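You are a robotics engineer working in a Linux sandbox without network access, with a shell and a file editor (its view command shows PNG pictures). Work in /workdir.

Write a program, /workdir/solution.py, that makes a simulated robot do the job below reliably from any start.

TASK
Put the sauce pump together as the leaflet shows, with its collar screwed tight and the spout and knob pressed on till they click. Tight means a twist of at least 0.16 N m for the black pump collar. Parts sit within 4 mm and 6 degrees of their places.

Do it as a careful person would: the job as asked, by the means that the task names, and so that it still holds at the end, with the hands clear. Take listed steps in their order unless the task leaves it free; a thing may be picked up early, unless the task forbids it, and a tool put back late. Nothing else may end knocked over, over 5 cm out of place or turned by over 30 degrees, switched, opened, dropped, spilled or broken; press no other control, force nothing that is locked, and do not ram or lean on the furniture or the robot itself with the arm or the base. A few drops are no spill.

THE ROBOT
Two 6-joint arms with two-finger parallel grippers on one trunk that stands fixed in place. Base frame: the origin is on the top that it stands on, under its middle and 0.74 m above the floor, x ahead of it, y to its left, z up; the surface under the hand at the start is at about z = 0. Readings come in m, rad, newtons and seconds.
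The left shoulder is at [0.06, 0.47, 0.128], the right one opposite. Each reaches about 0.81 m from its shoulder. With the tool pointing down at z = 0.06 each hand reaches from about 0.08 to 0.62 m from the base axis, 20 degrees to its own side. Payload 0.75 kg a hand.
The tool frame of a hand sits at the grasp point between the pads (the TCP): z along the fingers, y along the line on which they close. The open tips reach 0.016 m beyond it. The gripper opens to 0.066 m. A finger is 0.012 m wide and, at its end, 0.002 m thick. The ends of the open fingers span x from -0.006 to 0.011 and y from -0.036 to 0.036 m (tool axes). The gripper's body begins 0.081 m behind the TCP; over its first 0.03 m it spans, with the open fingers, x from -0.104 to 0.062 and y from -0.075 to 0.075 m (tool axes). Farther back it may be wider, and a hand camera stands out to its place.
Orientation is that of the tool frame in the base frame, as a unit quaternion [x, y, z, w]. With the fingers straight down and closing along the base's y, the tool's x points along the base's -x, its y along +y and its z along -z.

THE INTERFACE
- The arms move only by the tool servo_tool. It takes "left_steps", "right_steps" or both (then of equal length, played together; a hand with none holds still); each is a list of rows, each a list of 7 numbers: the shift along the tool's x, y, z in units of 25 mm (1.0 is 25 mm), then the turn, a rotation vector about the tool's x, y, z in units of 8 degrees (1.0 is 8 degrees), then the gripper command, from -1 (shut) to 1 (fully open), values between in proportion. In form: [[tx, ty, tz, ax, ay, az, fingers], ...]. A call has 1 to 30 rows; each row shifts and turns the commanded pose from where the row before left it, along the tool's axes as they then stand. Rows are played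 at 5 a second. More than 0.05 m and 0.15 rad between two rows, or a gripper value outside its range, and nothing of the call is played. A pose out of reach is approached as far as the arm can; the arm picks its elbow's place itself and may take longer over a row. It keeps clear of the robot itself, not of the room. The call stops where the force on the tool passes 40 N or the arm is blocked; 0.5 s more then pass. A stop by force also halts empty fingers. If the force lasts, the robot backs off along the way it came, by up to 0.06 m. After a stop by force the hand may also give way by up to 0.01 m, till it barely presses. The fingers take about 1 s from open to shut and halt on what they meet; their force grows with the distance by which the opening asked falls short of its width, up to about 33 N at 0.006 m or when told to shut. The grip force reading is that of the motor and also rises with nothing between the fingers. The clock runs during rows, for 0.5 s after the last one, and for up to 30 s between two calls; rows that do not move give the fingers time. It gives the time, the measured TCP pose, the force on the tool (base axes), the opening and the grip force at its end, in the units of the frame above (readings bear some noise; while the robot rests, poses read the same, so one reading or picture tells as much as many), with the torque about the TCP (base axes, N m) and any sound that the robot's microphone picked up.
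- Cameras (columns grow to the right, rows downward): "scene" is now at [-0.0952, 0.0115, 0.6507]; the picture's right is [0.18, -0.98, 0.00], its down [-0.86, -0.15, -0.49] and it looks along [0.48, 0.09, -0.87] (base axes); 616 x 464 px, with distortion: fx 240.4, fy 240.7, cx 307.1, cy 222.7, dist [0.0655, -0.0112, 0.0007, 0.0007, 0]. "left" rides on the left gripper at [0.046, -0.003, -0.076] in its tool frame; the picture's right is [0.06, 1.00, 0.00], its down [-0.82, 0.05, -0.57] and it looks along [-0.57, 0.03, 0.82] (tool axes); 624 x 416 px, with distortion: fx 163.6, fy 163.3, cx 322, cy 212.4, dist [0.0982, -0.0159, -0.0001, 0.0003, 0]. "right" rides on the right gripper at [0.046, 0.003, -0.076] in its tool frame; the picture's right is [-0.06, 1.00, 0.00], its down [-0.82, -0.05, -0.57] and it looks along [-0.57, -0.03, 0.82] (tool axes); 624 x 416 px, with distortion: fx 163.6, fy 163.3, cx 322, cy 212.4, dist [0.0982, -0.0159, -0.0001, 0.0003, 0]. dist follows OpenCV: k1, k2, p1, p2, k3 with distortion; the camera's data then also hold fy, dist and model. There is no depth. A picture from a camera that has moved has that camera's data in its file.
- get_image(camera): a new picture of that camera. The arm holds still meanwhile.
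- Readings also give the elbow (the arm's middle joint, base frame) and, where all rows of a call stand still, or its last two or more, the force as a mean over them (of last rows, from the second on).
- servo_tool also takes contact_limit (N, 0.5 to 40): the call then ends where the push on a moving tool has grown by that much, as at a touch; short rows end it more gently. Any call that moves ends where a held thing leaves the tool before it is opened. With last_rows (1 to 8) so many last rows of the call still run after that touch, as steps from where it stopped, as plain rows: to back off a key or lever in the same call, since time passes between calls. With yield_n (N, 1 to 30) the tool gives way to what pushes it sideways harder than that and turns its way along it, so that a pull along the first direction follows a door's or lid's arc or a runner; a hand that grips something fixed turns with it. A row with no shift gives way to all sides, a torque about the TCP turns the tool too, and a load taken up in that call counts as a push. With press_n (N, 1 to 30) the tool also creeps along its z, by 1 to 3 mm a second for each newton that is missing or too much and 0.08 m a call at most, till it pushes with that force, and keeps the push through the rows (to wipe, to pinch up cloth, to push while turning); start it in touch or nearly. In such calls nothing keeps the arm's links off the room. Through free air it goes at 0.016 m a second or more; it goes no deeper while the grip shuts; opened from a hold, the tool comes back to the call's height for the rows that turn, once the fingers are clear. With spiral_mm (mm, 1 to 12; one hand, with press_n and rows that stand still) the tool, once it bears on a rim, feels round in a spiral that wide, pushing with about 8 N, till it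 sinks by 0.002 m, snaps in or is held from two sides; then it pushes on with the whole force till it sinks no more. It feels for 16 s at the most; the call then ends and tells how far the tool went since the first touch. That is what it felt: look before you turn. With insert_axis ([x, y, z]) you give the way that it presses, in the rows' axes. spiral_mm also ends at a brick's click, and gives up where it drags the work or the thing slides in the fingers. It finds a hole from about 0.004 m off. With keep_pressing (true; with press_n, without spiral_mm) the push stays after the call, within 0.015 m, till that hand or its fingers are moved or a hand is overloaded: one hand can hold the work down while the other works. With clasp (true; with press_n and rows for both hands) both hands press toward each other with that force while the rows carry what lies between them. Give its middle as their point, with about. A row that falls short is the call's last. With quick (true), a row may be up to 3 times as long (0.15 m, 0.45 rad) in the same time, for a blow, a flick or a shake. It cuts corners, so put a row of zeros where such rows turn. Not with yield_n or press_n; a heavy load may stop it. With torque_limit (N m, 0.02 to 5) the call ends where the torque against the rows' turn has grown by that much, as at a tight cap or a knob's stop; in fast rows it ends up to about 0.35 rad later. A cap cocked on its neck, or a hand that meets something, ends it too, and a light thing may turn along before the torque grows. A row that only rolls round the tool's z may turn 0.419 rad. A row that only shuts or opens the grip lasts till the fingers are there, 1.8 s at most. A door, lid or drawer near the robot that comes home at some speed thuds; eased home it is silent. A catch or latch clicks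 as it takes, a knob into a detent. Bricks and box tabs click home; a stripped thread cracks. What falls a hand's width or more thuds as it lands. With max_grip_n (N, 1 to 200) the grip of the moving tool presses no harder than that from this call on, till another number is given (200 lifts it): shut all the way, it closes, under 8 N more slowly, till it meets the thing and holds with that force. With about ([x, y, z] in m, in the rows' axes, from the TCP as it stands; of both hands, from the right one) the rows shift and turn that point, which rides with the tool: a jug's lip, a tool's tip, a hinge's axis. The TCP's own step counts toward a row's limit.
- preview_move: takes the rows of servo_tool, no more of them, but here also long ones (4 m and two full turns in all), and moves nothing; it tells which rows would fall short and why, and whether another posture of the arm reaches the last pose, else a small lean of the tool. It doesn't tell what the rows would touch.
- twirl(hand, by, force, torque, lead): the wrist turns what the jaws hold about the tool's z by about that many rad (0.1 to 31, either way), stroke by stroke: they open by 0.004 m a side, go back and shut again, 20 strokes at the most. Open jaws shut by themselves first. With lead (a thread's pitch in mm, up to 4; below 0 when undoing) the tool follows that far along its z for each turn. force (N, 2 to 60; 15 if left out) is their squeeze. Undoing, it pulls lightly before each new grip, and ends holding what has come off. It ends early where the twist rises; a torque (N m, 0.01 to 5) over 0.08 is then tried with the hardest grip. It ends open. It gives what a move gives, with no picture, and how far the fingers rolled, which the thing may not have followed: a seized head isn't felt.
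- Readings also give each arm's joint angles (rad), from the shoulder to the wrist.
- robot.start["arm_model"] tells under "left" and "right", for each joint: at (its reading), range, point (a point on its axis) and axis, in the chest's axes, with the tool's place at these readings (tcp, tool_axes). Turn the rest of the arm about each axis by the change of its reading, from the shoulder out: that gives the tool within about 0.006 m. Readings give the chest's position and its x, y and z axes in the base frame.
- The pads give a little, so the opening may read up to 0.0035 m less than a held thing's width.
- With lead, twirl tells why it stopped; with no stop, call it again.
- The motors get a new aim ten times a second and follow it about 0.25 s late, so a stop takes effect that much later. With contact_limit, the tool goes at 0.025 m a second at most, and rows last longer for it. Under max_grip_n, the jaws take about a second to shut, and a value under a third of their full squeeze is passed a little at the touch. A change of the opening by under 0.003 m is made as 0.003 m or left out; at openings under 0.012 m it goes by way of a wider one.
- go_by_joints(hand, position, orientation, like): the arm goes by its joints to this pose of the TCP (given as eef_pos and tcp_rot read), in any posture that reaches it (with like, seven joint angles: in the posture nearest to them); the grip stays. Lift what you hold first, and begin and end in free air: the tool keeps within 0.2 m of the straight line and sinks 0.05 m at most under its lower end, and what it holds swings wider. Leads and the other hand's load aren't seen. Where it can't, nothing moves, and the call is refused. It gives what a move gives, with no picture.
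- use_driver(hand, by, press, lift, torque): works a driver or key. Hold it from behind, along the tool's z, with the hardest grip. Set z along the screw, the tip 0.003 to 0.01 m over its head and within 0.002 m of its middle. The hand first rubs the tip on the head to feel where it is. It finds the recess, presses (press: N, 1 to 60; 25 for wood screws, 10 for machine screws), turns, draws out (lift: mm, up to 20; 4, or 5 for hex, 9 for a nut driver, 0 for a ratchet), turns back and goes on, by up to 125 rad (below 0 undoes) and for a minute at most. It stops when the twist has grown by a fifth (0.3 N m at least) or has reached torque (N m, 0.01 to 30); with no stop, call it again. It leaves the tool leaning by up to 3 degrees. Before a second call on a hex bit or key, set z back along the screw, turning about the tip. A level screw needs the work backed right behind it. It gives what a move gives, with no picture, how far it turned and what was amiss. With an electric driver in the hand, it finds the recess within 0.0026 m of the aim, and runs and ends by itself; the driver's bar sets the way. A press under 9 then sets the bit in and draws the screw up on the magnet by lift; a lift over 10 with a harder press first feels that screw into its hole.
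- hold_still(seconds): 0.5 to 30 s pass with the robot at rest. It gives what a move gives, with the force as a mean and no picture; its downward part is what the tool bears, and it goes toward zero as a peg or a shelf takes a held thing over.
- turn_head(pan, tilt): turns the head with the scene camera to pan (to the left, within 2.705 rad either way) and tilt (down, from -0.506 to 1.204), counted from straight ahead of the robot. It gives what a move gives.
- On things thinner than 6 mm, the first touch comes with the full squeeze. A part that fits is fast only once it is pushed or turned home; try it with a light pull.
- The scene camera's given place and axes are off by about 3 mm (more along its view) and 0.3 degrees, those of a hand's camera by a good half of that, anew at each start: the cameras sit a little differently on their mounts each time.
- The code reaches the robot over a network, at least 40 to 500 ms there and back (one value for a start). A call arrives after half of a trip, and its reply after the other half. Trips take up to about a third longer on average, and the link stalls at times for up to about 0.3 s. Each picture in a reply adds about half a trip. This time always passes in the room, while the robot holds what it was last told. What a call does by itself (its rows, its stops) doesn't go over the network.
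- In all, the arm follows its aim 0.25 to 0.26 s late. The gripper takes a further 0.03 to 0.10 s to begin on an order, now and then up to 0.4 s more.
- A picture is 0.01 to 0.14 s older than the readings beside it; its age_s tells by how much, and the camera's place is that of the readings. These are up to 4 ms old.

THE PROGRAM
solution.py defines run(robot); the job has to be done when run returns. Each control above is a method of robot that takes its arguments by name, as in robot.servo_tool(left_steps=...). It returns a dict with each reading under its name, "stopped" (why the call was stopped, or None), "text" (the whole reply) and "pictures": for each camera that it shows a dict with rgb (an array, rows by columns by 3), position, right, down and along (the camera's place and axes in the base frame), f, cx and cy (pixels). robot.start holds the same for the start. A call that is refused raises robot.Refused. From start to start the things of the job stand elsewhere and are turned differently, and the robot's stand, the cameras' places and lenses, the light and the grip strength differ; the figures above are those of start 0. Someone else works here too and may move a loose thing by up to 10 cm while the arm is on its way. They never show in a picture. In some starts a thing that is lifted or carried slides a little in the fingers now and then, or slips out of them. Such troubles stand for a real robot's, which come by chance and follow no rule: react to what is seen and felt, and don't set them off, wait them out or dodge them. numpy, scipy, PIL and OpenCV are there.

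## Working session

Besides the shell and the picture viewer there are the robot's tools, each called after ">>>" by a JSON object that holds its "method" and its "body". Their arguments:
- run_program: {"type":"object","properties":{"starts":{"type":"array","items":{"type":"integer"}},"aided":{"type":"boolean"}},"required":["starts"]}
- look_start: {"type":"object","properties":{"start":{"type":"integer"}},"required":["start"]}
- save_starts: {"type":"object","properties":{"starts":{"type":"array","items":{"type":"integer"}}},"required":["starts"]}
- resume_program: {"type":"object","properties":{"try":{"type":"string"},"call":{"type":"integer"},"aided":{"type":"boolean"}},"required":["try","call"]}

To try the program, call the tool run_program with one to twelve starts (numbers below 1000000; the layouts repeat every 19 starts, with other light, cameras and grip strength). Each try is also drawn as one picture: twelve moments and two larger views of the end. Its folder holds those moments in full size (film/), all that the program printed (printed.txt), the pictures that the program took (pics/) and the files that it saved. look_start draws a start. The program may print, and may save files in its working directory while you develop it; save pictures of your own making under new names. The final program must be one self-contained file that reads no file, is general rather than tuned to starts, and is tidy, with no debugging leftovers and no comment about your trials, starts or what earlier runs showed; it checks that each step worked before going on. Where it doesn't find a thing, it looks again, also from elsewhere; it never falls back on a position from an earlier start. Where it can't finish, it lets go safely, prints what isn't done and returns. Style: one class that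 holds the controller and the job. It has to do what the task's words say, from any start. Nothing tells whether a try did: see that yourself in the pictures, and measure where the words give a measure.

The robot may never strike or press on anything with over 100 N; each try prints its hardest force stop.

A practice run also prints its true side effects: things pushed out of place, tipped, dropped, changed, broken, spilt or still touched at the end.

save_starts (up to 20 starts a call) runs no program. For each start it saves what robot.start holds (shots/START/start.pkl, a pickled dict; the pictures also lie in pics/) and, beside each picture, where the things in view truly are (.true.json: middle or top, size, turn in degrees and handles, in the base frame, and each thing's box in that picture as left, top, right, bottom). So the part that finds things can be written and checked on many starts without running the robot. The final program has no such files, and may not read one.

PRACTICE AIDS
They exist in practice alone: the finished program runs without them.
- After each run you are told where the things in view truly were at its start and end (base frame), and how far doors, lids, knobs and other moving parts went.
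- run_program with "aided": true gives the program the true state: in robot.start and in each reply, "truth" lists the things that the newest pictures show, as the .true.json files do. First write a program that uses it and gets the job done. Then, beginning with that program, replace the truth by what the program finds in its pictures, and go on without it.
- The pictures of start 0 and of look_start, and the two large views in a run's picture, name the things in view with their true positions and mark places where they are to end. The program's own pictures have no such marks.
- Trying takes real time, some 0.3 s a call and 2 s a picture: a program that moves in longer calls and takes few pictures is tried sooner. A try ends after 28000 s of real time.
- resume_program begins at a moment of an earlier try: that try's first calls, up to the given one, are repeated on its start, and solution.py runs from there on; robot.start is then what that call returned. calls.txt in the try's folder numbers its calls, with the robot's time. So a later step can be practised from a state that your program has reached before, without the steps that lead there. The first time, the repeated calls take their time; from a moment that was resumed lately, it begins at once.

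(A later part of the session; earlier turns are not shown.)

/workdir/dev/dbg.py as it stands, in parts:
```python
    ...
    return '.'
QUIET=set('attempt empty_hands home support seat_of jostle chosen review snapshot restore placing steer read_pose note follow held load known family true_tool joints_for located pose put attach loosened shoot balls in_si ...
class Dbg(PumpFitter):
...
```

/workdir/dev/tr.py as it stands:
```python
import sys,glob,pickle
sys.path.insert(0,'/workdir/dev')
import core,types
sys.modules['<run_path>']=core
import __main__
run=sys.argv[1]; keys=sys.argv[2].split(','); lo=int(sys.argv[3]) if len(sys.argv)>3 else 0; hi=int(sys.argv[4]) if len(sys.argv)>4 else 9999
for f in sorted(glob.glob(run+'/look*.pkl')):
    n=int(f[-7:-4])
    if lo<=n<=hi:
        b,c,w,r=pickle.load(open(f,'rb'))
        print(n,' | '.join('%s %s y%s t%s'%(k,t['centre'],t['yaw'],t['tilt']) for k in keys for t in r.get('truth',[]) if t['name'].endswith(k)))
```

```bash
cd /workdir && awk '/fit lid/{c++} c>=1' runs/019_start41/log.txt | grep -v "on well" | cut -c1-185 | head -170
```

```text
 72   134   fit lid
 73   134    judged {} {}
 73   134    = judged {} 0.0s
 73   134    look scene well:0.91 holder:0.89 leaflet:0.90 body:0.89 lid:0.90 plunger:0.89 collar:0.91 spout:0.86 knob:0.91 | err 
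 73   134    goals lid
 73   134     plan lid .
 73   134     = plan {cost=0.08662 hand=left tilt=15 heading=90} 0.1s
 73   134    = goals . 0.1s
 73   134    plan lid .
 73   134    = plan {cost=0.08662 hand=left tilt=15 heading=90} 0.1s
 73   134    pick lid {cost=0.08662 hand=left tilt=15 heading=90}
 73   134     approach left lid [-31.0 -0.7 29.7 y90 l165.0]
 73   134      park right
 73   134      travel left [228.0 318.7 82.8 y-61 l165.0]
 74   141       glide left z 85.8 err [ 2.1 -0.1  2.9] 0.8 F [-0.1 -0.2  4.3] w 63.6 T -0.04
 75   141      judged {} {}
 75   141      = judged {} 0.0s
 75   141      refitted {} {} lid
 75   141       judged {} {}
 75   141       = judged {} 0.0s
 75   141      = refitted {} 0.3s
 75   141      look left well:0.85 holder:0.76 leaflet:0.86 body:0.87 lid:0.86 plunger:0.87 | err lid(-0.8 -0.1 0.0 0.2 0.0)
 76   143      glide left z 55.2 err [ 1.2 -0.3 -1.6] 0.2 F [ 0.4 -0.3  3.9] w 63.6 T -0.05
 77   143      judged {} {}
 77   143      = judged {} 0.0s
 77   143      refitted {} {} lid
 77   143       judged {} {}
 77   143       = judged {} 0.0s
 77   143      = refitted {} 0.3s
 77   143      look left well:0.85 holder:0.54 leaflet:0.87 body:0.86 lid:0.84 plunger:0.87 | err lid(-0.8 -0.1 0.0 0.2 0.0)
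 78   146      glide left z 35.0 err [-1.2 -1.3 -0.5] 0.2 F [ 0.9 -1.1  3. ] w 63.6 T -0.06
 79   147      glide left z 29.4 err [-0.4 -1.  -0.4] 0.3 F [-0.2 -0.8  4.8] w 63.6 T -0.03
 80   147      judged {} {}
 80   147      = judged {} 0.0s
 80   147      refitted {} {} lid
 80   147       judged {} {}
 80   147       = judged {} 0.0s
 80   147      = refitted {} 0.2s
 80   147      look left well:0.83 holder:0.87 leaflet:0.88 lid:0.82 plunger:0.85 | err lid(-0.7 -0.1 0.0 0.2 0.0)
 81   150     squeeze left 0 -> 43.3 33.0
 81   150     raise_hand left 0.03
 82   152      >> servo_tool stopped in row 6 (left hand): the held thing left the tool; the commanded pose is now the measured one stopped in row 6 (left hand): the held thing left the
 82   152      lose lid
 82   152       doubt lid
 82   152     !! raise_hand Trouble('the lid has slipped out of the fingers')
 82   152    !! pick Trouble('the lid has slipped out of the fingers')
 82   152   !! fit Trouble('the lid has slipped out of the fingers')
 82   152   back_off
 82   152    let_go left
 83   154     bear 0 [235.8 308.0 61.6 y-60 l164.7] F [ 0.8 -1.1 -0.1] T [-0.01  0.01  0.01] w 0.0 [('plunger', [0.297, -0.089, 0.078], 0)]
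 84   156     squeeze left 0.021 -> 20.9 0.1
 85   159     push  left z 114.2 err [-0.6  0.3 -0.4] 0.2 F [ 0.2 -0.2 -5.3] w 20.9 T 0.03
 85   159    raise_hand left 0.06
 86   162     push  left z 174.0 err [ 0.1  0.2 -0.2] 0.5 F [ 0.6 -1.1 -4.8] w 20.9 T -0.01
 86   162   fit lid
 87   162    judged {} {}
 87   162    = judged {} 0.0s
 87   162    look scene well:0.91 holder:0.89 leaflet:0.90 body:0.89 plunger:0.88 collar:0.91 spout:0.86 knob:0.91 | err 
 88   162    judged {} {}
 88   162    = judged {} 0.0s
 88   162    look left well:0.86 leaflet:0.89 collar:0.65 | err 
 88   162    find {} lid .
 88   162    = find True 1.1s
 88   162    goals lid
 88   162     plan lid .
 88   162     = plan {cost=0.09163 hand=left tilt=15 heading=90} 0.1s
 88   162    = goals . 0.1s
 88   162    plan lid .
 88   162    = plan {cost=0.09163 hand=left tilt=15 heading=90} 0.1s
 88   162    pick lid {cost=0.09163 hand=left tilt=15 heading=90}
 88   162     approach left lid [-31.0 -0.7 29.7 y90 l165.0]
 88   162      park right
 88   162      travel left [228.2 323.1 82.8 y-61 l165.0]
 88   162       regain_aim left
 90   166       glide left z 82.6 err [-0.4 -0.6 -0.3] 0.3 F [ 0.6 -0.6  4.2] w 63.8 T -0.02
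 91   166      judged {} {}
 91   166      = judged {} 0.0s
 91   166      refitted {} {} lid
 91   166       judged {} {}
 91   166       = judged {} 0.0s
 91   166      = refitted {} 0.3s
 91   166      look left well:0.86 holder:0.87 leaflet:0.89 body:0.88 lid:0.85 plunger:0.86 | err lid(-0.4 1.1 0.0 0.1 0.0)
 92   169      glide left z 57.9 err [-0.2  2.2  1.1] 0.1 F [ 0.2 -0.5  3.3] w 63.8 T -0.13
 93   169      judged {} {}
 93   169      = judged {} 0.0s
 93   169      refitted {} {} lid
 93   169       judged {} {}
 93   169       = judged {} 0.0s
 93   169      = refitted {} 0.3s
 93   169      look left well:0.85 holder:0.56 leaflet:0.88 body:0.89 lid:0.84 plunger:0.86 | err lid(-0.4 1.1 0.0 0.1 0.0)
 94   171      glide left z 35.7 err [-0.1 -1.2  0.1] 0.3 F [ 1.8 -0.5  4.4] w 63.8 T -0.09
 95   172      glide left z 29.1 err [-0.3 -0.8 -0.6] 0.4 F [ 0.5 -1.1  4.3] w 63.8 T -0.04
 96   172      judged {} {}
 96   172      = judged {} 0.0s
 96   172      refitted {} {} lid
 96   172       judged {} {}
 96   172       = judged {} 0.0s
 96   172      = refitted {} 0.2s
 96   172      look left well:0.84 holder:0.87 leaflet:0.88 lid:0.85 plunger:0.82 | err lid(-0.3 1.1 0.0 0.1 0.0)
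 97   176     squeeze left 0 -> 43.3 32.4
 97   176     raise_hand left 0.03
 98   178      push  left z 57.3 err [ 0.6  0.7 -1.4] 0.8 F [ 0.4 -0.8 -7.2] w 43.3 T 0.03
 99   178     judged {} {}
 99   178     = judged {} 0.0s
 99   178     refitted {} {} lid
 99   178      judged {} {}
 99   178      = judged {} 0.0s
 99   178     = refitted {} 0.2s
 99   178     look left well:0.84 leaflet:0.89 body:0.87 lid:0.82 plunger:0.88 | err lid(-0.5 0.8 -0.3 0.1 0.2)
 99   178        in hand lid grip pt [ 1.5 -0.1  9.2] axis [-0.261  0.    -0.965] world [209.2 295.8 28.7 y-152 l0.2]
 99   178    deliver lid .
 99   178     plan lid .
 99   178     = plan {cost=0.05769 hand=left} 0.0s
 99   178     lower lid {cost=0.05769 hand=left}
 99   178      park right
 99   178      travel left [281.0 88.0 176.0 y7 l165.1]
100   184       glide left z 172.9 err [ 3.2  3.  -3.4] 1.1 F [-3.4  8.7 -4.1] w 42.9 T -0.02
101   184      judged {} {}
101   184      = judged {} 0.0s
101   184      refitted {} {} well
101   184       judged {} {}
101   184       = judged {} 0.0s
101   184      = refitted {} 0.2s
101   184      refitted {} {} body
101   184       judged {} {}
101   184       = judged {} 0.0s
101   184      = refitted {} 0.2s
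101   184      refitted {} {} lid
101   184       judged {} {}
101   184       = judged {} 0.0s
101   184      = refitted {} 0.2s
101   184      look left well:0.89 leaflet:0.65 body:0.86 lid:0.83 plunger:0.75 spout:0.79 | err body(0.5 0.1 0.2 0.5 0.2) lid(1.2 -1.1 -0.0 0.2 -0.2)
101   184         in hand lid grip pt [ 1.8 -0.2 14.1] axis [-0.227 -0.013 -0.974] world [286.2 60.3 138.0 y-92 l1.8]
101   184     !! lower Trouble('the lid has slid in the fingers')
101   184     raise_hand left 0.009282
102   186      push  left z 182.0 err [-0.5 -0.4  0.3] 0.6 F [-0.2  0.2 -6.1] w 42.9 T -0.00
102   186    !! deliver Trouble('the lid has slid in the fingers')
102   186   !! fit Trouble('the lid has slid in the fingers')
102   186   back_off
102   186   fit lid
103   186    judged {} {}
103   186    = judged {} 0.1s
103   186    look scene well:0.91 holder:0.89 leaflet:0.91 body:0.90 lid:0.88 plunger:0.88 collar:0.91 spout:0.86 knob:0.92 | err 
103   186    goals lid
103   186     plan lid .
103   186     = plan {cost=0.05928 hand=left} 0.0s
103   186    = goals . 0.0s
103   186    deliver lid .
103   186     plan lid .
103   186     = plan {cost=0.05928 hand=left} 0.0s
103   186     lower lid {cost=0.05928 hand=left}
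103   186      park right
103   186      travel left [280.4 88.0 180.9 y8 l167.1]
104   188       glide left z 181.4 err [-1.  -1.3  0.5] 0.3 F [-3.1  9.1 -5.4] w 42.9 T -0.05
105   188      judged {} {}
105   188      = judged {} 0.0s
105   188      refitted {} {} well
105   188       judged {} {}
105   188       = judged {} 0.0s
105   188      = refitted {} 0.2s
105   188      refitted {} {} body
105   188       judged {} {}
105   188       = judged {} 0.0s
105   188      = refitted {} 0.2s
105   188      refitted {} {} lid
105   188       judged {} {}
105   188       = judged {} 0.0s
105   188      = refitted {} 0.2s
105   188      look left well:0.88 leaflet:0.83 body:0.71 lid:0.84 plunger:0.65 collar:0.74 | err body(3.8 -0.7 4.6 -6.0 3.2) lid(0.7 -0.7 -0.1 0.3 -0.6)
105   188         in hand lid grip pt [ 1.8 -0.1 14.1] axis [-0.226 -0.013 -0.974] world [284.3 55.4 147.9 y-84 l0.4]
```

```bash
cd /workdir && sed -i "s/QUIET=set('attempt /QUIET=set('judged refitted attempt /" dev/dbg.py; sed -i '/judged\|refitted/d' runs/019_*/log.txt; awk '$1>=81 && $1<=160' runs/019_start40/log.txt | cut -c1-175; 
```

```text
 81   175      glide right z 29.3 err [-0.1 -1.4 -0.4] 0.2 F [ 2.7  9.6 -0.7] w 66.0 T -0.07
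 82   175      look right lid:0.84 knob:0.82 | err lid(-1.5 -1.1 0.0 -0.2 0.0)
 83   179     squeeze right 0 -> 43.5 33.0
 83   179     raise_hand right 0.03
 84   181      push  right z 57.5 err [ 1.6  0.4 -2. ] 0.5 F [-0.2  1.7 -6.6] w 43.5 T -0.06
 85   181     look right lid:0.80 knob:0.80 | err lid(-1.8 -1.5 -0.9 -0.6 0.7)
 85   181        in hand lid grip pt [ 2.8  0.1 10.2] axis [-0.265  0.008 -0.964] world [127.8 51.0 27.1 y91 l0.7]
 85   181    deliver lid .
 85   181     plan lid .
 85   181     = plan {cost=0.03889 hand=right} 0.0s
 85   181     lower lid {cost=0.03889 hand=right}
 85   181      park left
 85   181      travel right [333.8 8.2 177.8 y111 l164.9]
 86   188       glide right z 175.2 err [ 0.3  0.3 -3. ] 0.4 F [11.9 15.   1.6] w 43.5 T -0.01
 87   188      look right well:0.80 lid:0.78 knob:0.85 | err body(-0.3 0.3 0.8 0.3 0.3) lid(-0.4 -0.5 -0.3 0.5 0.1)
 87   188         on well body [-0.1 0.1 12.8 y-1 l0.3]
 87   188         in hand lid grip pt [ 2.9  0.1 10.2] axis [-0.263  0.007 -0.965] world [364.7 20.7 146.7 y18 l0.1]
 88   190      glide right z 172.2 err [ 0.4 -0.3  0.5] 0.2 F [10.7 14.8  1.6] w 43.5 T -0.04
 89   192      push  right z 167.2 err [ 0.2 -0.4 -0.6] 0.3 F [6.9 7.7 1.1] w 43.5 T -0.03
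 90   193      push  right z 166.7 err [-0.  -0.1  3. ] 0.1 F [4.4 4.9 0.1] w 43.5 T -0.04
 91   193      look right well:0.79 body:0.80 lid:0.77 knob:0.81 | err body(-0.2 0.2 0.5 0.3 0.3) lid(-0.1 -0.4 -0.3 0.2 0.1)
 91   193         on well body [-0.0 0.1 12.5 y-0 l0.3]
 91   193         in hand lid grip pt [ 2.9  0.1 10.1] axis [-0.261  0.007 -0.965] world [364.2 19.7 137.7 y18 l0.1]
 92   196      push  right z 162.5 err [-0.1  0.2  3. ] 0.1 F [7.  9.7 1.3] w 43.5 T -0.01
 93   198      push  right z 158.1 err [-0.   0.3  2.6] 0.1 F [8.  9.9 0.8] w 43.5 T -0.04
 94   198      look right well:0.80 body:0.87 lid:0.80 | err body(-0.2 0.2 0.4 0.3 0.2) lid(0.0 -0.3 -0.4 0.2 0.2)
 94   198         on well body [0.0 0.1 12.4 y-0 l0.2]
 94   198         in hand lid grip pt [ 2.9  0.2 10.1] axis [-0.261  0.008 -0.965] world [364.2 19.9 128.6 y18 l0.2]
 95   200      push  right z 152.3 err [-0.4  0.1  1. ] 0.2 F [ 7.9 10.1  0.9] w 43.5 T -0.03
 96   202      push  right z 148.1 err [-0.4 -0.1  0.8] 0.2 F [6.7 9.8 0.8] w 43.5 T -0.03
 97   204      push  right z 139.2 err [-0.3 -0.3 -4.1] 0.2 F [ 1.9  1.2 -0.2] w 43.5 T -0.04
 98   205      push  right z 137.7 err [-0.1 -0.  -1.7] 0.1 F [1.7 1.7 1.9] w 43.5 T -0.02
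 99   207      push  right z 134.5 err [-0.1 -0.1 -0.9] 0.1 F [1.  2.  1.5] w 43.5 T -0.00
100   208      push  right z 134.1 err [0.6 0.4 3.1] 0.4 F [-3.6 -2.5  5.6] w 43.5 T -0.05
101   208      look right well:0.76 body:0.83 lid:0.83 | err body(-0.1 -0.8 0.5 0.4 0.3) lid(-0.1 0.3 -0.9 0.6 0.4)
101   208         on well body [0.2 0.1 12.5 y-0 l0.3]
101   208         in hand lid grip pt [ 2.9  0.2 10.2] axis [-0.261  0.008 -0.965] world [364.9 20.5 104.1 y19 l0.4]
102   211      push  right z 130.8 err [0.6 0.1 3.6] 0.3 F [6.3 8.5 0.7] w 43.5 T 0.01
103   213      push  right z 124.0 err [ 0.1 -0.   1. ] 0.2 F [-5.6 -8.2 -1.3] w 43.5 T 0.04
104   214      push  right z 120.8 err [ 0.3 -0.2  1.8] 0.2 F [-3.9 -5.9  6.2] w 43.5 T 0.00
105   216      push  right z 120.7 err [ 0.3 -0.3  5.7] 0.5 F [ 1.1  0.4 14.3] w 43.5 T -0.03
106   216      look right well:0.82 body:0.83 lid:0.82 | err lid(-0.4 0.4 -0.3 0.5 0.2)
106   216         in hand lid grip pt [ 2.9  0.4 10.1] axis [-0.198  0.006 -0.98 ] world [363.5 20.3 91.7 y19 l4.2]
106   216      sits lid {cost=0.03889 hand=right}
106   216      = sits False 0.0s
107   219      push  right z 121.2 err [-0.2  0.5  2.6] 0.3 F [ -7.9 -13.1   0.5] w 43.5 T -0.01
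107   219      stir right [334.9 8.0 118.7 y113 l168.6] [363.9 17.6 91.2 y19 l0.3] 0.0025 0.02618
108   224       push  right z 121.1 err [0.1 0.6 2.4] 0.8 F [-0.1 -0.2  0. ] w 43.5 T -0.11
109   230       push  right z 120.7 err [-1.   0.8  2. ] 0.5 F [-4.6 -5.8  6.3] w 43.5 T -0.03
110   235       push  right z 120.6 err [-0.   0.6  2. ] 0.4 F [ 8.9 11.7  2.8] w 43.5 T 0.02
111   241       push  right z 120.4 err [-3.2  1.6  1.7] 0.7 F [ -6.3 -10.    3.2] w 43.5 T -0.10
112   246       push  right z 120.2 err [-0.7  0.7  1.6] 0.4 F [ 9.4 14.2  1.7] w 43.5 T -0.05
113   252       push  right z 120.2 err [-2.   0.3  1.6] 1.1 F [ -9.8 -15.3   2.2] w 43.5 T 0.07
114   253       push  right z 119.9 err [0.2 0.3 1.3] 0.7 F [ 8.2 11.2  3.1] w 43.5 T 0.13
115   255      push  right z 119.8 err [0.1 0.3 5.2] 0.8 F [2.2 1.5 7. ] w 43.5 T 0.07
116   255      look right well:0.88 body:0.80 lid:0.80 | err lid(-1.5 -0.1 -0.9 -0.0 0.2)
116   255         in hand lid grip pt [3.7 1.1 9.4] axis [-0.13   0.013 -0.991] world [363.8 19.4 91.1 y18 l4.2]
116   255      sits lid {cost=0.03889 hand=right}
116   255      = sits False 0.0s
117   258      push  right z 128.4 err [-0.4 -0.2 -2.3] 0.7 F [ -8.8 -13.6  -5.2] w 43.5 T -0.01
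118   260      push  right z 123.2 err [-0.7  1.  -3.3] 0.5 F [3.4 5.5 2.9] w 43.5 T -0.02
119   260      look right body:0.82 lid:0.79 knob:0.78 | err body(-0.2 0.2 0.5 1.0 0.7) lid(-0.7 -0.5 -0.9 0.2 0.5)
119   260         on well body [0.6 1.7 12.5 y0 l0.7]
119   260         in hand lid grip pt [3.7 0.3 8.9] axis [-0.104  0.009 -0.995] world [364.5 19.8 94.1 y18 l1.5]
119   260     !! lower Trouble('the lid has slid in the fingers')
119   260     raise_hand right 0.05365
120   264      push  right z 175.7 err [ 0.1  0.7 -1.4] 0.2 F [ -9.7 -14.4  -7.6] w 43.5 T 0.07
120   264    !! deliver Trouble('the lid has slid in the fingers')
120   264   !! fit Trouble('the lid has slid in the fingers')
120   264   back_off
120   264   fit lid
121   264    look scene well:0.89 holder:0.88 leaflet:0.87 body:0.89 lid:0.86 plunger:0.84 collar:0.89 spout:0.85 knob:0.89 | err 
121   264    goals lid
121   264     plan lid .
121   264     = plan {cost=0.1325 hand=right} 0.0s
121   264    = goals . 0.0s
121   264    deliver lid .
121   264     plan lid .
121   264     = plan {cost=0.1325 hand=right} 0.0s
121   264     lower lid {cost=0.1325 hand=right}
121   264      park left
121   264      travel right [334.1 10.2 176.1 y114 l173.6]
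122   266       glide right z 173.4 err [ 1.7 -0.  -2.7] 0.5 F [13.  17.9  3.6] w 43.5 T -0.02
123   266      look right body:0.87 lid:0.79 knob:0.80 | err body(-0.1 -0.9 0.6 1.1 0.5) lid(-0.4 -0.4 -1.2 0.6 -0.3)
123   266         on well body [0.6 1.5 12.6 y0 l0.5]
123   266         in hand lid grip pt [3.8 0.3 8.9] axis [-0.1    0.009 -0.995] world [365.8 19.1 144.8 y19 l0.7]
124   269      glide right z 170.2 err [ 0.2 -0.3  0.1] 0.3 F [11.5 17.4  3.9] w 43.5 T 0.01
125   270      push  right z 167.7 err [-0.3  0.3  1.5] 0.3 F [11.  16.3  2.9] w 43.5 T -0.02
126   272      push  right z 163.1 err [-0.3  0.3  0.9] 0.2 F [12.4 17.3  2.8] w 43.5 T -0.02
127   272      look right body:0.90 lid:0.81 knob:0.81 | err body(-0.1 -0.8 0.6 1.1 0.5) lid(-0.5 -1.0 -1.3 0.3 -0.3)
127   272         on well body [0.7 1.5 12.6 y0 l0.5]
127   272         in hand lid grip pt [3.8 0.3 8.9] axis [-0.099  0.009 -0.995] world [363.8 20.5 134.7 y19 l0.7]
128   275      push  right z 158.6 err [-1.1 -0.9  0.5] 0.2 F [11.4 17.4  1.2] w 43.5 T -0.03
129   276      push  right z 155.7 err [-0.6  0.   1.6] 0.4 F [5.6 6.5 1.4] w 43.5 T 0.01
130   276      look right body:0.87 lid:0.81 knob:0.83 | err body(-0.1 -0.9 0.6 1.1 0.4) lid(-0.9 -0.8 -0.4 0.2 -0.1)
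130   276         on well body [0.6 1.4 12.6 y0 l0.4]
130   276         in hand lid grip pt [3.8 0.3 8.8] axis [-0.098  0.009 -0.995] world [363.4 20.7 127.6 y19 l0.9]
131   279      push  right z 153.1 err [-0.7 -0.1  3. ] 0.2 F [-2.4 -2.7 -2.1] w 43.5 T -0.03
132   281      push  right z 144.3 err [-0.2  0.  -1.8] 0.3 F [10.  13.2  0.7] w 43.5 T -0.00
133   282      push  right z 144.0 err [-0.3 -0.2  1.9] 0.3 F [ 7.8 11.9  0.8] w 43.5 T -0.01
134   284      push  right z 136.9 err [-0.2  0.  -1.2] 0.3 F [10.4 16.   1.2] w 43.5 T 0.02
135   285      push  right z 135.2 err [-1.2  0.2  1.2] 0.4 F [11.5 14.8  1.7] w 43.5 T -0.02
136   287      push  right z 130.0 err [-0.1  0.1  0.4] 0.1 F [-1.9 -1.8 -0.2] w 43.5 T 0.01
137   287      look right body:0.84 lid:0.83 knob:0.84 | err body(-0.1 -0.8 0.6 1.1 0.6) lid(-0.8 -1.0 -0.0 0.7 0.1)
137   287         on well body [0.6 1.6 12.6 y0 l0.6]
137   287         in hand lid grip pt [3.8 0.2 8.8] axis [-0.098  0.009 -0.995] world [364.4 19.4 102.0 y19 l0.1]
138   290      push  right z 127.0 err [-0.5  0.5  1.4] 0.2 F [1.8 4.4 0.5] w 43.5 T -0.05
139   291      push  right z 120.4 err [-0.   0.6 -1.1] 0.2 F [5.2 8.1 2.8] w 43.5 T -0.01
140   293      push  right z 119.7 err [-0.   0.2  2.1] 0.3 F [ 9.2 13.4  4.1] w 43.5 T -0.02
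141   294      push  right z 119.5 err [-0.1  0.1  5.9] 0.8 F [5.2 9.9 8.5] w 43.5 T 0.00
142   296      push  right z 119.3 err [-0.2  0.   9.7] 0.9 F [ 3.3  3.9 16.9] w 43.5 T 0.02
143   296      look right body:0.82 lid:0.82 | err lid(-0.8 -0.7 -1.0 0.2 -0.1)
143   296         in hand lid grip pt [ 4.  -0.   8.7] axis [-0.042 -0.002 -0.999] world [364.2 20.4 91.1 y18 l3.9]
143   296      sits lid {cost=0.1325 hand=right}
143   296      = sits False 0.0s
144   299      push  right z 119.1 err [-0.3  0.3  2.8] 0.3 F [ -7.8 -12.3  -1.4] w 43.5 T 0.07
144   299      stir right [333.5 10.7 116.4 y106 l177.6] [363.9 17.5 90.6 y19 l0.3] 0.0025 0.02618
145   304       push  right z 119.0 err [-0.6 -0.9  2.5] 0.6 F [ 1.8  3.5 -2.9] w 43.5 T -0.11
146   310       push  right z 117.6 err [-0.5 -0.9  1.2] 0.9 F [-6.7 -9.5 -1.2] w 43.5 T 0.13
147   315       push  right z 117.4 err [ 0.5 -2.2  0.9] 1.1 F [-2.6 -4.1 -6.9] w 43.5 T 0.26
148   321       push  right z 115.5 err [-1.5 -0.9 -0.9] 1.0 F [-4.6 -7.2 -0.4] w 43.5 T -0.08
149   322       push  right z 115.1 err [ 0.1 -0.9 -1.3] 0.8 F [ 3.5  5.1 -3.8] w 43.5 T -0.01
150   324      push  right z 115.0 err [ 0.1 -0.8  2.7] 0.3 F [ 6.9 12.2  2.4] w 43.5 T 0.01
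151   326      push  right z 114.7 err [ 0.3 -0.8  6.4] 0.1 F [ 7.3 10.4  6.3] w 43.5 T 0.00
152   326      look right well:0.35 body:0.84 lid:0.83 knob:0.77 | err lid(-0.8 -0.5 -0.7 0.8 0.7)
152   326         in hand lid grip pt [4.2 0.3 8.2] axis [-0.035  0.006 -0.999] world [364.5 17.8 87.3 y18 l0.7]
152   326      sits lid {cost=0.1325 hand=right}
152   326      = sits True 0.0s
152   326     let_go right
153   329      bear 0 [333.5 10.3 117.9 y103 l177.5] F [-5.6 -8.7 -6. ] T [ 0.13 -0.05  0.01] w 43.5 [('plunger', [0.379, -0.189, 0.078], 0)]
154   331      squeeze right 0.0645 -> 64.3 0.1
155   334      push  right z 176.1 err [ 1.  -0.4 -1.2] 0.5 F [-1.3 -0.5  1.1] w 64.3 T -0.02
156   334     look right leaflet:0.87 body:0.81 lid:0.75 knob:0.84 | err lid(-1.0 0.1 -0.2 -0.2 0.8)
156   334        on body lid [0.3 0.7 75.5 y-3 l0.1]
156   334    sits lid {cost=0} 0.004
156   334    = sits True 0.0s
156   334   = fit True 5.9s
156   334   fit plunger
157   334    look scene well:0.88 holder:0.88 leaflet:0.88 body:0.86 lid:0.87 plunger:0.83 collar:0.89 spout:0.85 knob:0.89 | err 
157   334    goals plunger
157   334     plan plunger .
157   334     = plan {cost=0.008108 hand=right tilt=22.5 heading=150} 0.1s
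157   334    = goals . 0.1s
157   334    plan plunger .
157   334    = plan {cost=0.008108 hand=right tilt=22.5 heading=150} 0.1s
157   334    pick plunger {cost=0.008108 hand=right tilt=22.5 heading=150}
157   334     approach right plunger [1.7 -1.0 132.0 y150 l157.5]
157   334      park left
157   334      travel right [361.0 -198.5 188.9 y33 l157.5]
158   341       glide right z 188.5 err [ 0.2  0.3 -0.2] 0.4 F [1.7 0.9 4.2] w 32.4 T 0.03
159   341      look right well:0.84 holder:0.87 leaflet:0.87 body:0.81 lid:0.82 plunger:0.87 spout:0.82 | err plunger(-1.0 -1.5 0.0 0.0 0.1) holder(-0.0 -1.4 0.0 -0.1 0.0)
159   341         on holder plunger [-29.9 0.0 6.0 y0 l0.1]
160   345      glide right z 162.6 err [ 0.5  0.8 -1.2] 0.5 F [2.1 0.8 3.8] w 32.4 T -0.04
```

```bash
cd /workdir && awk '$1>=347 && $1<=400' runs/019_start45/log.txt | grep -v "on well"| cut -c1-175; python3 dev/tr.py runs/019_start45 spout,body 347 400
```

```text
347   629      push  right z 88.4 err [-0.7 -0.4  1.6] 0.3 F [ 0.4  0.9 -4.8] w 17.6 T -0.02
348   629     look right well:0.80 holder:0.83 body:0.82 lid:0.73 plunger:0.75 collar:0.61 spout:0.80 | err spout(0.0 0.4 -0.3 0.2 -0.3)
348   629        in hand spout grip pt [ 3.1 -0.   7.6] axis [-0.249 -0.    -0.968] world [440.0 -277.7 65.3 y-68 l0.7]
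348   629    deliver spout .
348   629     plan spout .
348   629     = plan {cost=0.008341 hand=right} 0.0s
348   629     lower spout {cost=0.008341 hand=right}
348   629      park left
348   629      travel right [384.0 -84.7 167.1 y73 l166.3]
349   634       glide right z 168.9 err [-2.7 -0.3  1.6] 0.3 F [1.2 1.  3.1] w 17.6 T -0.03
350   634      look right well:0.85 leaflet:0.84 body:0.80 lid:0.82 plunger:0.73 spout:0.75 knob:0.86 | err body(0.2 -0.7 -1.4 0.9 0.8) spout(-0.4 1.0 -0.5 0.1 -0.5)
350   634         in hand spout grip pt [ 3.2 -0.   7.4] axis [-0.245 -0.003 -0.97 ] world [380.9 -84.2 145.2 y-91 l0.5]
351   637      glide right z 160.5 err [-0.1  0.4 -0.5] 0.3 F [0.9 0.4 3.1] w 17.6 T -0.01
352   638      push  right z 155.8 err [-0.4 -0.1 -1.1] 0.5 F [-0.3 -0.3  1.6] w 17.6 T -0.01
353   639      push  right z 152.3 err [ 0.7  0.1 -0.6] 0.3 F [-2.1 -2.3  0. ] w 17.6 T 0.01
354   639      look right well:0.79 leaflet:0.81 body:0.80 lid:0.85 plunger:0.65 collar:0.80 spout:0.74 knob:0.85 | err body(0.2 -0.7 -1.5 1.0 0.8) spout(-0.6 0.8 -0.9 -0.1 -0
354   639         in hand spout grip pt [3.2 0.  7.2] axis [-0.243 -0.005 -0.97 ] world [386.3 -84.4 129.5 y-91 l1.1]
355   643      push  right z 148.9 err [ 2.2 -0.6  0.2] 0.3 F [2.3 2.6 6.3] w 17.6 T -0.00
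356   645      push  right z 148.9 err [ 2.  -0.6  4.1] 0.4 F [ 3.2  1.1 10.8] w 17.6 T 0.02
357   646      push  right z 148.9 err [ 2.1 -0.5  8.1] 0.8 F [-2.  -1.8  8.7] w 17.6 T 0.00
358   646      look right well:0.81 leaflet:0.82 body:0.77 lid:0.85 plunger:0.61 collar:0.83 spout:0.74 knob:0.84 | err spout(-0.5 1.2 -0.8 0.1 -0.5)
358   646         in hand spout grip pt [ 3.3 -0.   7.1] axis [-0.242 -0.006 -0.97 ] world [387.9 -84.7 126.0 y-91 l0.5]
358   646      sits spout {cost=0.008341 hand=right}
358   646      = sits False 0.0s
359   650      push  right z 148.7 err [-1.1  0.3  3. ] 0.1 F [-5.5 -5.7 -2.2] w 17.6 T -0.01
359   650      stir right [386.0 -83.7 145.7 y69 l166.8] [384.5 -85.1 126.0 y-91 l0.9] 0.0025 0.02618
360   655       push  right z 148.5 err [-1.6  0.5  2.8] 0.3 F [-4.5 -4.8 -2.9] w 17.6 T -0.01
361   660       push  right z 147.4 err [-1.4  0.4  1.7] 0.4 F [-4.  -5.2 -1.5] w 17.6 T -0.05
362   666       push  right z 146.0 err [ 0.2 -0.2  0.3] 0.4 F [8.7 8.9 0.5] w 17.6 T 0.02
363   668       push  right z 147.3 err [-1.6  0.5  1.6] 0.3 F [-6.1 -7.9 -2. ] w 17.6 T 0.00
364   669      push  right z 142.3 err [-1.   1.   0.6] 0.3 F [-1.3 -1.9  0.5] w 17.6 T 0.05
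365   670      push  right z 141.3 err [-0.3  0.6  3.7] 0.5 F [ 2.6  3.6 11.9] w 17.6 T 0.01
366   671      push  right z 141.0 err [0.2 0.7 7.3] 0.6 F [ 0.7 -0.1 14. ] w 17.6 T -0.04
367   671      look right well:0.87 leaflet:0.83 lid:0.79 plunger:0.64 collar:0.85 spout:0.74 knob:0.85 | err spout(-1.1 -1.1 1.5 0.0 0.3)
367   671         in hand spout grip pt [5.1 0.  4.9] axis [-0.355  0.008 -0.935] world [385.4 -87.0 119.9 y-91 l7.3]
367   671      sits spout {cost=0.008341 hand=right}
367   671      = sits False 0.0s
368   675      push  right z 151.3 err [-0.9  1.7 -0.2] 0.6 F [8.  8.2 1.8] w 17.6 T 0.10
369   676      push  right z 148.8 err [-0.9  1.7  1.5] 0.3 F [0.7 1.  4.5] w 17.6 T 0.03
370   676      look right well:0.85 leaflet:0.89 body:0.72 lid:0.83 plunger:0.63 collar:0.84 spout:0.73 | err body(-0.7 -0.8 -1.6 0.4 1.1) spout(-1.2 -1.7 1.6 -0.1 0.7)
370   676         in hand spout grip pt [ 5.3 -0.1  4.7] axis [-0.363  0.011 -0.932] world [385.5 -82.8 127.6 y-91 l1.7]
370   676     !! lower Trouble('the spout has slid in the fingers')
370   676     raise_hand right 0.01645
371   680      push  right z 166.0 err [-0.8 -1.   0.7] 0.4 F [ 1.   0.4 -5.6] w 17.6 T -0.01
371   680    !! deliver Trouble('the spout has slid in the fingers')
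371   680   !! fit Trouble('the spout has slid in the fingers')
371   680   back_off
371   680   fit spout
372   680    look scene well:0.88 holder:0.88 leaflet:0.89 body:0.84 lid:0.86 plunger:0.84 collar:0.88 spout:0.68 knob:0.89 | err 
372   680    goals spout
372   680     plan spout .
372   680     = plan {cost=0.01599 hand=right} 0.0s
372   680    = goals . 0.0s
372   680    deliver spout .
372   680     plan spout .
372   680     = plan {cost=0.01599 hand=right} 0.0s
372   680     lower spout {cost=0.01599 hand=right}
372   680      park left
372   680      travel right [387.7 -81.8 165.6 y76 l159.8]
373   682       glide right z 165.9 err [-1.3  1.   0.3] 0.4 F [8.6 8.9 1.2] w 17.6 T 0.00
374   682      look right leaflet:0.86 body:0.81 lid:0.82 plunger:0.68 spout:0.74 | err body(-0.5 -0.9 -1.4 0.3 1.1) spout(-0.9 -2.1 1.8 -0.6 0.8)
374   682         in hand spout grip pt [ 5.2 -0.1  4.9] axis [-0.365  0.012 -0.931] world [385.8 -83.1 144.7 y-91 l1.8]
375   685      glide right z 159.7 err [ 0.6 -0.5  0.1] 0.3 F [7.6 8.3 0.5] w 17.6 T -0.01
376   687      push  right z 155.8 err [ 0.8 -1.4  0.2] 0.3 F [0.8 1.4 2.8] w 17.6 T -0.01
377   688      push  right z 151.1 err [ 0.2 -1.1 -0.6] 0.3 F [0.1 0.2 3.1] w 17.6 T -0.01
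378   688      look right well:0.81 leaflet:0.88 body:0.81 lid:0.81 plunger:0.60 collar:0.87 spout:0.72 | err body(-0.4 -0.9 -1.4 0.3 1.1) spout(-1.0 -1.9 2.5 -0.9 1.3)
378   688         in hand spout grip pt [ 5.2 -0.2  4.9] axis [-0.366  0.013 -0.931] world [386.9 -84.7 129.6 y-91 l1.3]
379   691      push  right z 148.6 err [-0.4 -0.9  1.1] 0.2 F [-6.7 -7.1  3.8] w 17.6 T 0.02
380   693      push  right z 148.6 err [1.4 0.8 5. ] 0.4 F [ 0.  -2.   9.7] w 17.6 T 0.02
381   694      push  right z 147.3 err [1.8 2.6 7.7] 1.1 F [ 4.1  3.9 11.5] w 17.5 T 0.02
382   694      look right leaflet:0.84 body:0.75 lid:0.79 plunger:0.72 collar:0.89 spout:0.79 | err spout(0.5 0.6 -1.5 0.5 -2.4)
382   694         in hand spout grip pt [ 3.  -0.1  6.9] axis [-0.451  0.009 -0.893] world [389.2 -79.4 125.0 y-89 l5.6]
382   694      sits spout {cost=0.01599 hand=right}
382   694      = sits False 0.0s
383   697      push  right z 146.7 err [0.5 0.4 2.1] 0.3 F [7.9 7.  0.7] w 17.5 T 0.03
383   697      stir right [386.7 -84.9 144.5 y74 l154.3] [387.2 -84.7 124.2 y-90 l1.3] 0.0025 0.02618
384   702       push  right z 145.1 err [0.5 0.1 0.6] 0.4 F [-5.8 -5.9 -1.6] w 17.5 T 0.07
385   707       push  right z 143.5 err [ 0.2 -0.2 -1. ] 0.4 F [5.2 3.8 0.1] w 17.5 T -0.04
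386   708       push  right z 143.3 err [-0.  -0.2 -1.2] 0.5 F [ 5.1  5.7 -1.5] w 17.5 T -0.02
387   710      push  right z 139.1 err [ 0.4 -0.3 -1.4] 0.4 F [-2.7 -3.3 -0.5] w 17.5 T 0.06
388   711      push  right z 136.7 err [ 1.  -0.4  0.2] 0.2 F [ 0.9 -0.8  5.3] w 17.5 T 0.05
389   712      push  right z 136.0 err [ 1.6 -0.4  3.5] 0.2 F [ 1.3 -1.4  9.6] w 17.4 T 0.08
390   712      look right leaflet:0.83 lid:0.83 plunger:0.68 collar:0.86 spout:0.76 | err spout(-0.5 0.2 -0.5 0.2 0.8)
390   712         in hand spout grip pt [ 3.3 -0.1  6.7] axis [-0.446  0.009 -0.895] world [388.4 -84.3 113.0 y-91 l0.8]
390   712      sits spout {cost=0.01599 hand=right}
390   712      = sits True 0.0s
390   712     press right spout
391   715      bear 10 [387.4 -85.1 135.5 y73 l154.4] F [-3.9 -4.5  6.3] T [ 0.25 -0.11 -0.05] w 17.4 [('plunger', [0.387, -0.021, 0.098], 0), ('spout', [0.386, -0.119, 0.129]
392   716      bear 14 [387.5 -85.1 135.4 y74 l154.5] F [-4.8 -4.9 11.3] T [-0.03 -0.16 -0.04] w 17.4 [('plunger', [0.387, -0.021, 0.098], 0), ('spout', [0.386, -0.119, 0.129]
393   718      bear 18 [387.7 -85.0 135.3 y75 l154.7] F [-3.9 -5.9 16.5] T [-0.25  0.05  0.03] w 17.3 [('plunger', [0.387, -0.021, 0.098], 0), ('spout', [0.387, -0.119, 0.128]
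394   720      >> servo_tool None heard: snap
394   720      bear 22 [388.0 -84.9 133.3 y76 l154.9] F [-8.3 -8.9 17.4] T [ 0.08 -0.1  -0.21] w 17.2 [('plunger', [0.387, -0.02, 0.098], 0), ('spout', [0.387, -0.119, 0.128],
395   722      bear 0 [387.9 -84.8 133.3 y76 l155.0] F [-2.2 -1.8  1.2] T [ 0.03 -0.4  -0.17] w 17.0 [('plunger', [0.387, -0.02, 0.098], 0), ('spout', [0.387, -0.119, 0.128], 
395   722     let_go right
396   724      bear 0 [387.9 -84.8 133.3 y76 l155.0] F [-2.9 -1.7  2.2] T [ 0.04 -0.39 -0.13] w 17.0 [('plunger', [0.387, -0.02, 0.098], 0)]
397   726      squeeze right 0.038 -> 38.0 0.0
398   729      push  right z 183.1 err [-2.5  1.  -0.2] 0.6 F [ 0.4  1.2 -4. ] w 38.0 T -0.05
399   729     look right well:0.83 leaflet:0.83 lid:0.84 plunger:0.75 collar:0.86 spout:0.79 knob:0.83 | err spout(-1.1 -1.1 0.1 -0.6 0.8)
399   729        on body spout [31.2 0.1 101.9 y-0 l0.9]
399   729    sits spout {cost=0} 0.004
399   729    = sits True 0.0s
399   729   = fit True 7.4s
399   729   fit knob
400   729    look scene well:0.87 holder:0.88 leaflet:0.89 lid:0.85 plunger:0.86 collar:0.88 spout:0.85 knob:0.89 | err 
400   729    goals knob
400   729     plan knob .
400   729     = plan {cost=0.03885 hand=left tilt=22.5 heading=315} 0.2s
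400   729    = goals . 0.2s
400   729    plan knob .
400   729    = plan {cost=0.03885 hand=left tilt=22.5 heading=315} 0.2s
400   729    pick knob {cost=0.03885 hand=left tilt=22.5 heading=315}
400   729     approach left knob [-1.4 1.4 31.0 y-45 l157.5]
400   729      park right
400   729       travel right [260.0 -500.0 330.0 y0 l180.0]
348 spout [0.455, -0.309, 0.081] y-68.0 t1 | body [0.385, -0.051, 0.069] y-92.0 t0
350 spout [0.381, -0.119, 0.161] y-91.0 t1 | body [0.385, -0.051, 0.069] y-92.0 t0
354 spout [0.386, -0.119, 0.146] y-91.0 t2 | body [0.385, -0.051, 0.069] y-92.0 t0
358 spout [0.387, -0.12, 0.142] y-91.0 t1 | body [0.385, -0.051, 0.069] y-92.0 t0
367 spout [0.385, -0.118, 0.138] y-91.0 t7 | body [0.386, -0.051, 0.069] y-92.0 t1
370 spout [0.385, -0.115, 0.142] y-91.0 t1 | body [0.386, -0.051, 0.069] y-91.0 t0
372 spout [0.384, -0.115, 0.159] y-91.0 t1 | body [0.386, -0.051, 0.069] y-91.0 t0
374 spout [0.385, -0.115, 0.159] y-90.0 t1 | body [0.386, -0.051, 0.069] y-91.0 t0
378 spout [0.386, -0.117, 0.143] y-90.0 t0 | body [0.386, -0.051, 0.069] y-91.0 t0
382 spout [0.388, -0.113, 0.145] y-90.0 t8 | body [0.386, -0.051, 0.069] y-90.0 t0
390 spout [0.387, -0.119, 0.129] y-91.0 t0 | body [0.387, -0.051, 0.069] y-91.0 t0
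399 spout [0.387, -0.119, 0.128] y-90.0 t0 | body [0.387, -0.051, 0.069] y-90.0 t0
400 spout [0.387, -0.119, 0.128] y-90.0 t0 | body [0.387, -0.051, 0.069] y-90.0 t0
```

```bash
cd /workdir && grep -v "glide\|push " runs/019_start47/log.txt | cut -c1-200 | sed -n '1,60p;95,135p'
```

```text
  0     0  assemble
  0     0   survey
  0     0    park left
  0     0     travel left [260.0 500.0 330.0 y0 l180.0]
  0     0      regain_aim left
  2     3    park right
  2     3     travel right [260.0 -500.0 330.0 y0 l180.0]
  2     3      regain_aim right
  6     8    look scene  | err 
  6     8    find {} well .
  6     8    = find True 1.6s
  6     8    find {} holder .
  6     8    = find True 4.0s
  6     8    find {} knob .
  6     8    = find True 0.3s
  6     8    find {} collar .
  6     8    = find True 0.4s
  6     8    find {} lid .
  6     8    = find True 2.7s
  6     8    find {} body .
  6     8    = find True 2.1s
  6     8    find {} leaflet .
  6     8    = find False 0.7s
  8    22    look scene well:0.88 holder:0.91 lid:0.78 plunger:0.89 collar:0.91 spout:0.88 knob:0.91 | err 
  8    22    find {} leaflet .
  8    22    = find False 0.6s
 10    24    look scene holder:0.91 lid:0.84 plunger:0.89 collar:0.92 spout:0.88 knob:0.91 | err 
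 10    24    find {} leaflet .
 10    24    = find False 0.6s
 12    28    look scene well:0.91 holder:0.89 body:0.91 lid:0.80 plunger:0.82 knob:0.90 | err 
 12    28    find {} leaflet .
 12    28    = find False 0.6s
 14    33    look scene collar:0.90 | err 
 14    33    find {} leaflet .
 14    33    = find False 0.5s
 16    39    look scene well:0.90 body:0.90 | err 
 16    39    find {} leaflet .
 16    39    = find False 0.5s
 17    42    travel left [200.0 250.0 300.0 y0 l180.0]
 19    46    look left well:0.90 holder:0.86 plunger:0.89 collar:0.83 spout:0.83 knob:0.89 | err 
 19    46    find {} leaflet .
 19    46    = find False 0.7s
 19    46    travel left [280.0 160.0 290.0 y-100 l165.0]
 21    52    look left well:0.90 holder:0.88 body:0.77 lid:0.85 plunger:0.88 collar:0.90 spout:0.85 knob:0.90 | err 
 21    52    find {} leaflet .
 21    52    = find False 0.8s
 21    52    travel left [300.0 100.0 280.0 y-50 l175.0]
 23    57    look left well:0.85 holder:0.89 body:0.85 lid:0.86 knob:0.90 | err 
 23    57    find {} leaflet .
 23    57    = find False 0.7s
 23    57    park left
 23    57     travel left [260.0 500.0 330.0 y0 l180.0]
 24    62    travel right [200.0 -250.0 300.0 y0 l180.0]
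 26    65    look right well:0.90 holder:0.89 lid:0.87 plunger:0.89 collar:0.90 spout:0.87 knob:0.91 | err 
 26    65    find {} leaflet .
 26    65    = find False 0.7s
 26    65    travel right [280.0 -160.0 290.0 y100 l165.0]
 28    71    look right well:0.84 holder:0.88 body:0.87 lid:0.88 plunger:0.89 collar:0.85 spout:0.88 knob:0.90 | err 
 28    71    find {} leaflet .
 28    71    = find False 0.9s
 32    82     plan body .
 32    82     = plan {cost=0.08614 hand=right tilt=7.5 heading=270} 0.2s
 32    82    = goals . 5.2s
 32    82    plan body .
 32    82    = plan {cost=0.08614 hand=right tilt=7.5 heading=270} 0.2s
 32    82    pick body {cost=0.08614 hand=right tilt=7.5 heading=270}
 32    82     approach right body [-31.0 -0.7 105.2 y-90 l172.5]
 32    82      park left
 32    82      travel right [-39.5 -194.1 159.7 y172 l172.5]
 35    98      look right well:0.87 body:0.87 | err body(0.3 -0.4 0.0 -0.4 0.0)
 37   100      look right well:0.89 body:0.86 | err body(0.2 -0.4 0.0 -0.4 0.0)
 40   104      look right well:0.83 body:0.85 | err body(0.2 -0.4 0.0 -0.4 0.0)
 41   107     squeeze right 0 -> 29.6 32.9
 41   107     raise_hand right 0.03
 43   109     look right well:0.86 body:0.84 | err body(0.7 -0.1 0.1 -0.4 -0.5)
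 43   109        in hand body grip pt [ 1.8  0.1 10.4] axis [-0.127  0.004 -0.992] world [-48.9 -225.0 28.1 y-98 l0.5]
 43   109    deliver body .
 43   109     plan body .
 43   109     = plan {cost=0.001335 hand=right} 0.0s
 43   109     lower body {cost=0.001335 hand=right}
 43   109      park left
 43   109      travel right [99.4 -277.7 222.6 y92 l172.7]
 45   115      look right well:0.90 holder:0.88 body:0.85 lid:0.90 plunger:0.87 collar:0.90 spout:0.89 knob:0.70 | err body(-0.1 0.5 -0.2 -0.4 0.2)
 45   115         in hand body grip pt [ 1.7  0.1 10.5] axis [-0.125  0.002 -0.992] world [70.4 -276.9 114.8 y179 l0.2]
 49   121      look right well:0.89 holder:0.89 body:0.85 lid:0.85 plunger:0.85 collar:0.91 spout:0.86 knob:0.75 | err body(0.4 1.0 0.1 -0.3 -0.8)
 49   121         in hand body grip pt [ 1.7  0.1 10.5] axis [-0.124  0.001 -0.992] world [68.6 -277.6 102.1 y179 l0.2]
 67   147      look right well:0.84 holder:0.88 body:0.85 plunger:0.89 collar:0.90 spout:0.87 knob:0.80 | err body(-0.3 -0.9 0.3 -0.2 -0.9)
 67   147         in hand body grip pt [ 1.6  0.1 10.5] axis [-0.124 -0.    -0.992] world [68.8 -277.4 34.3 y179 l0.1]
 75   158      look right well:0.80 holder:0.86 body:0.84 plunger:0.88 collar:0.85 spout:0.87 knob:0.74 | err body(-0.3 -0.2 -1.1 0.0 -0.3)
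 75   158         in hand body grip pt [ 1.3  0.4 11. ] axis [-0.19   0.007 -0.982] world [68.2 -277.3 11.9 y179 l2.7]
 75   158      sits body {cost=0.001335 hand=right}
 75   158      = sits True 0.0s
 75   158     let_go right
 76   161      bear 0 [98.4 -274.1 118.0 y91 l171.7] F [-3.8 -3.4  4.6] T [ 0.18 -0.19 -0.02] w 29.6 [('plunger', [0.127, 0.171, 0.078], 0)]
 77   164      squeeze right 0.0506 -> 50.7 0.0
 79   167     look right well:0.89 holder:0.87 body:0.89 plunger:0.87 collar:0.91 spout:0.87 knob:0.89 | err body(-0.1 -0.2 0.3 -0.2 0.2)
 79   167        on well body [-0.3 -0.3 12.3 y-180 l0.2]
 79   167    sits body {cost=0} 0.004
 79   167    = sits False 0.0s
 79   167    sits body {cost=0} 0.004
 79   167    = sits True 0.0s
```

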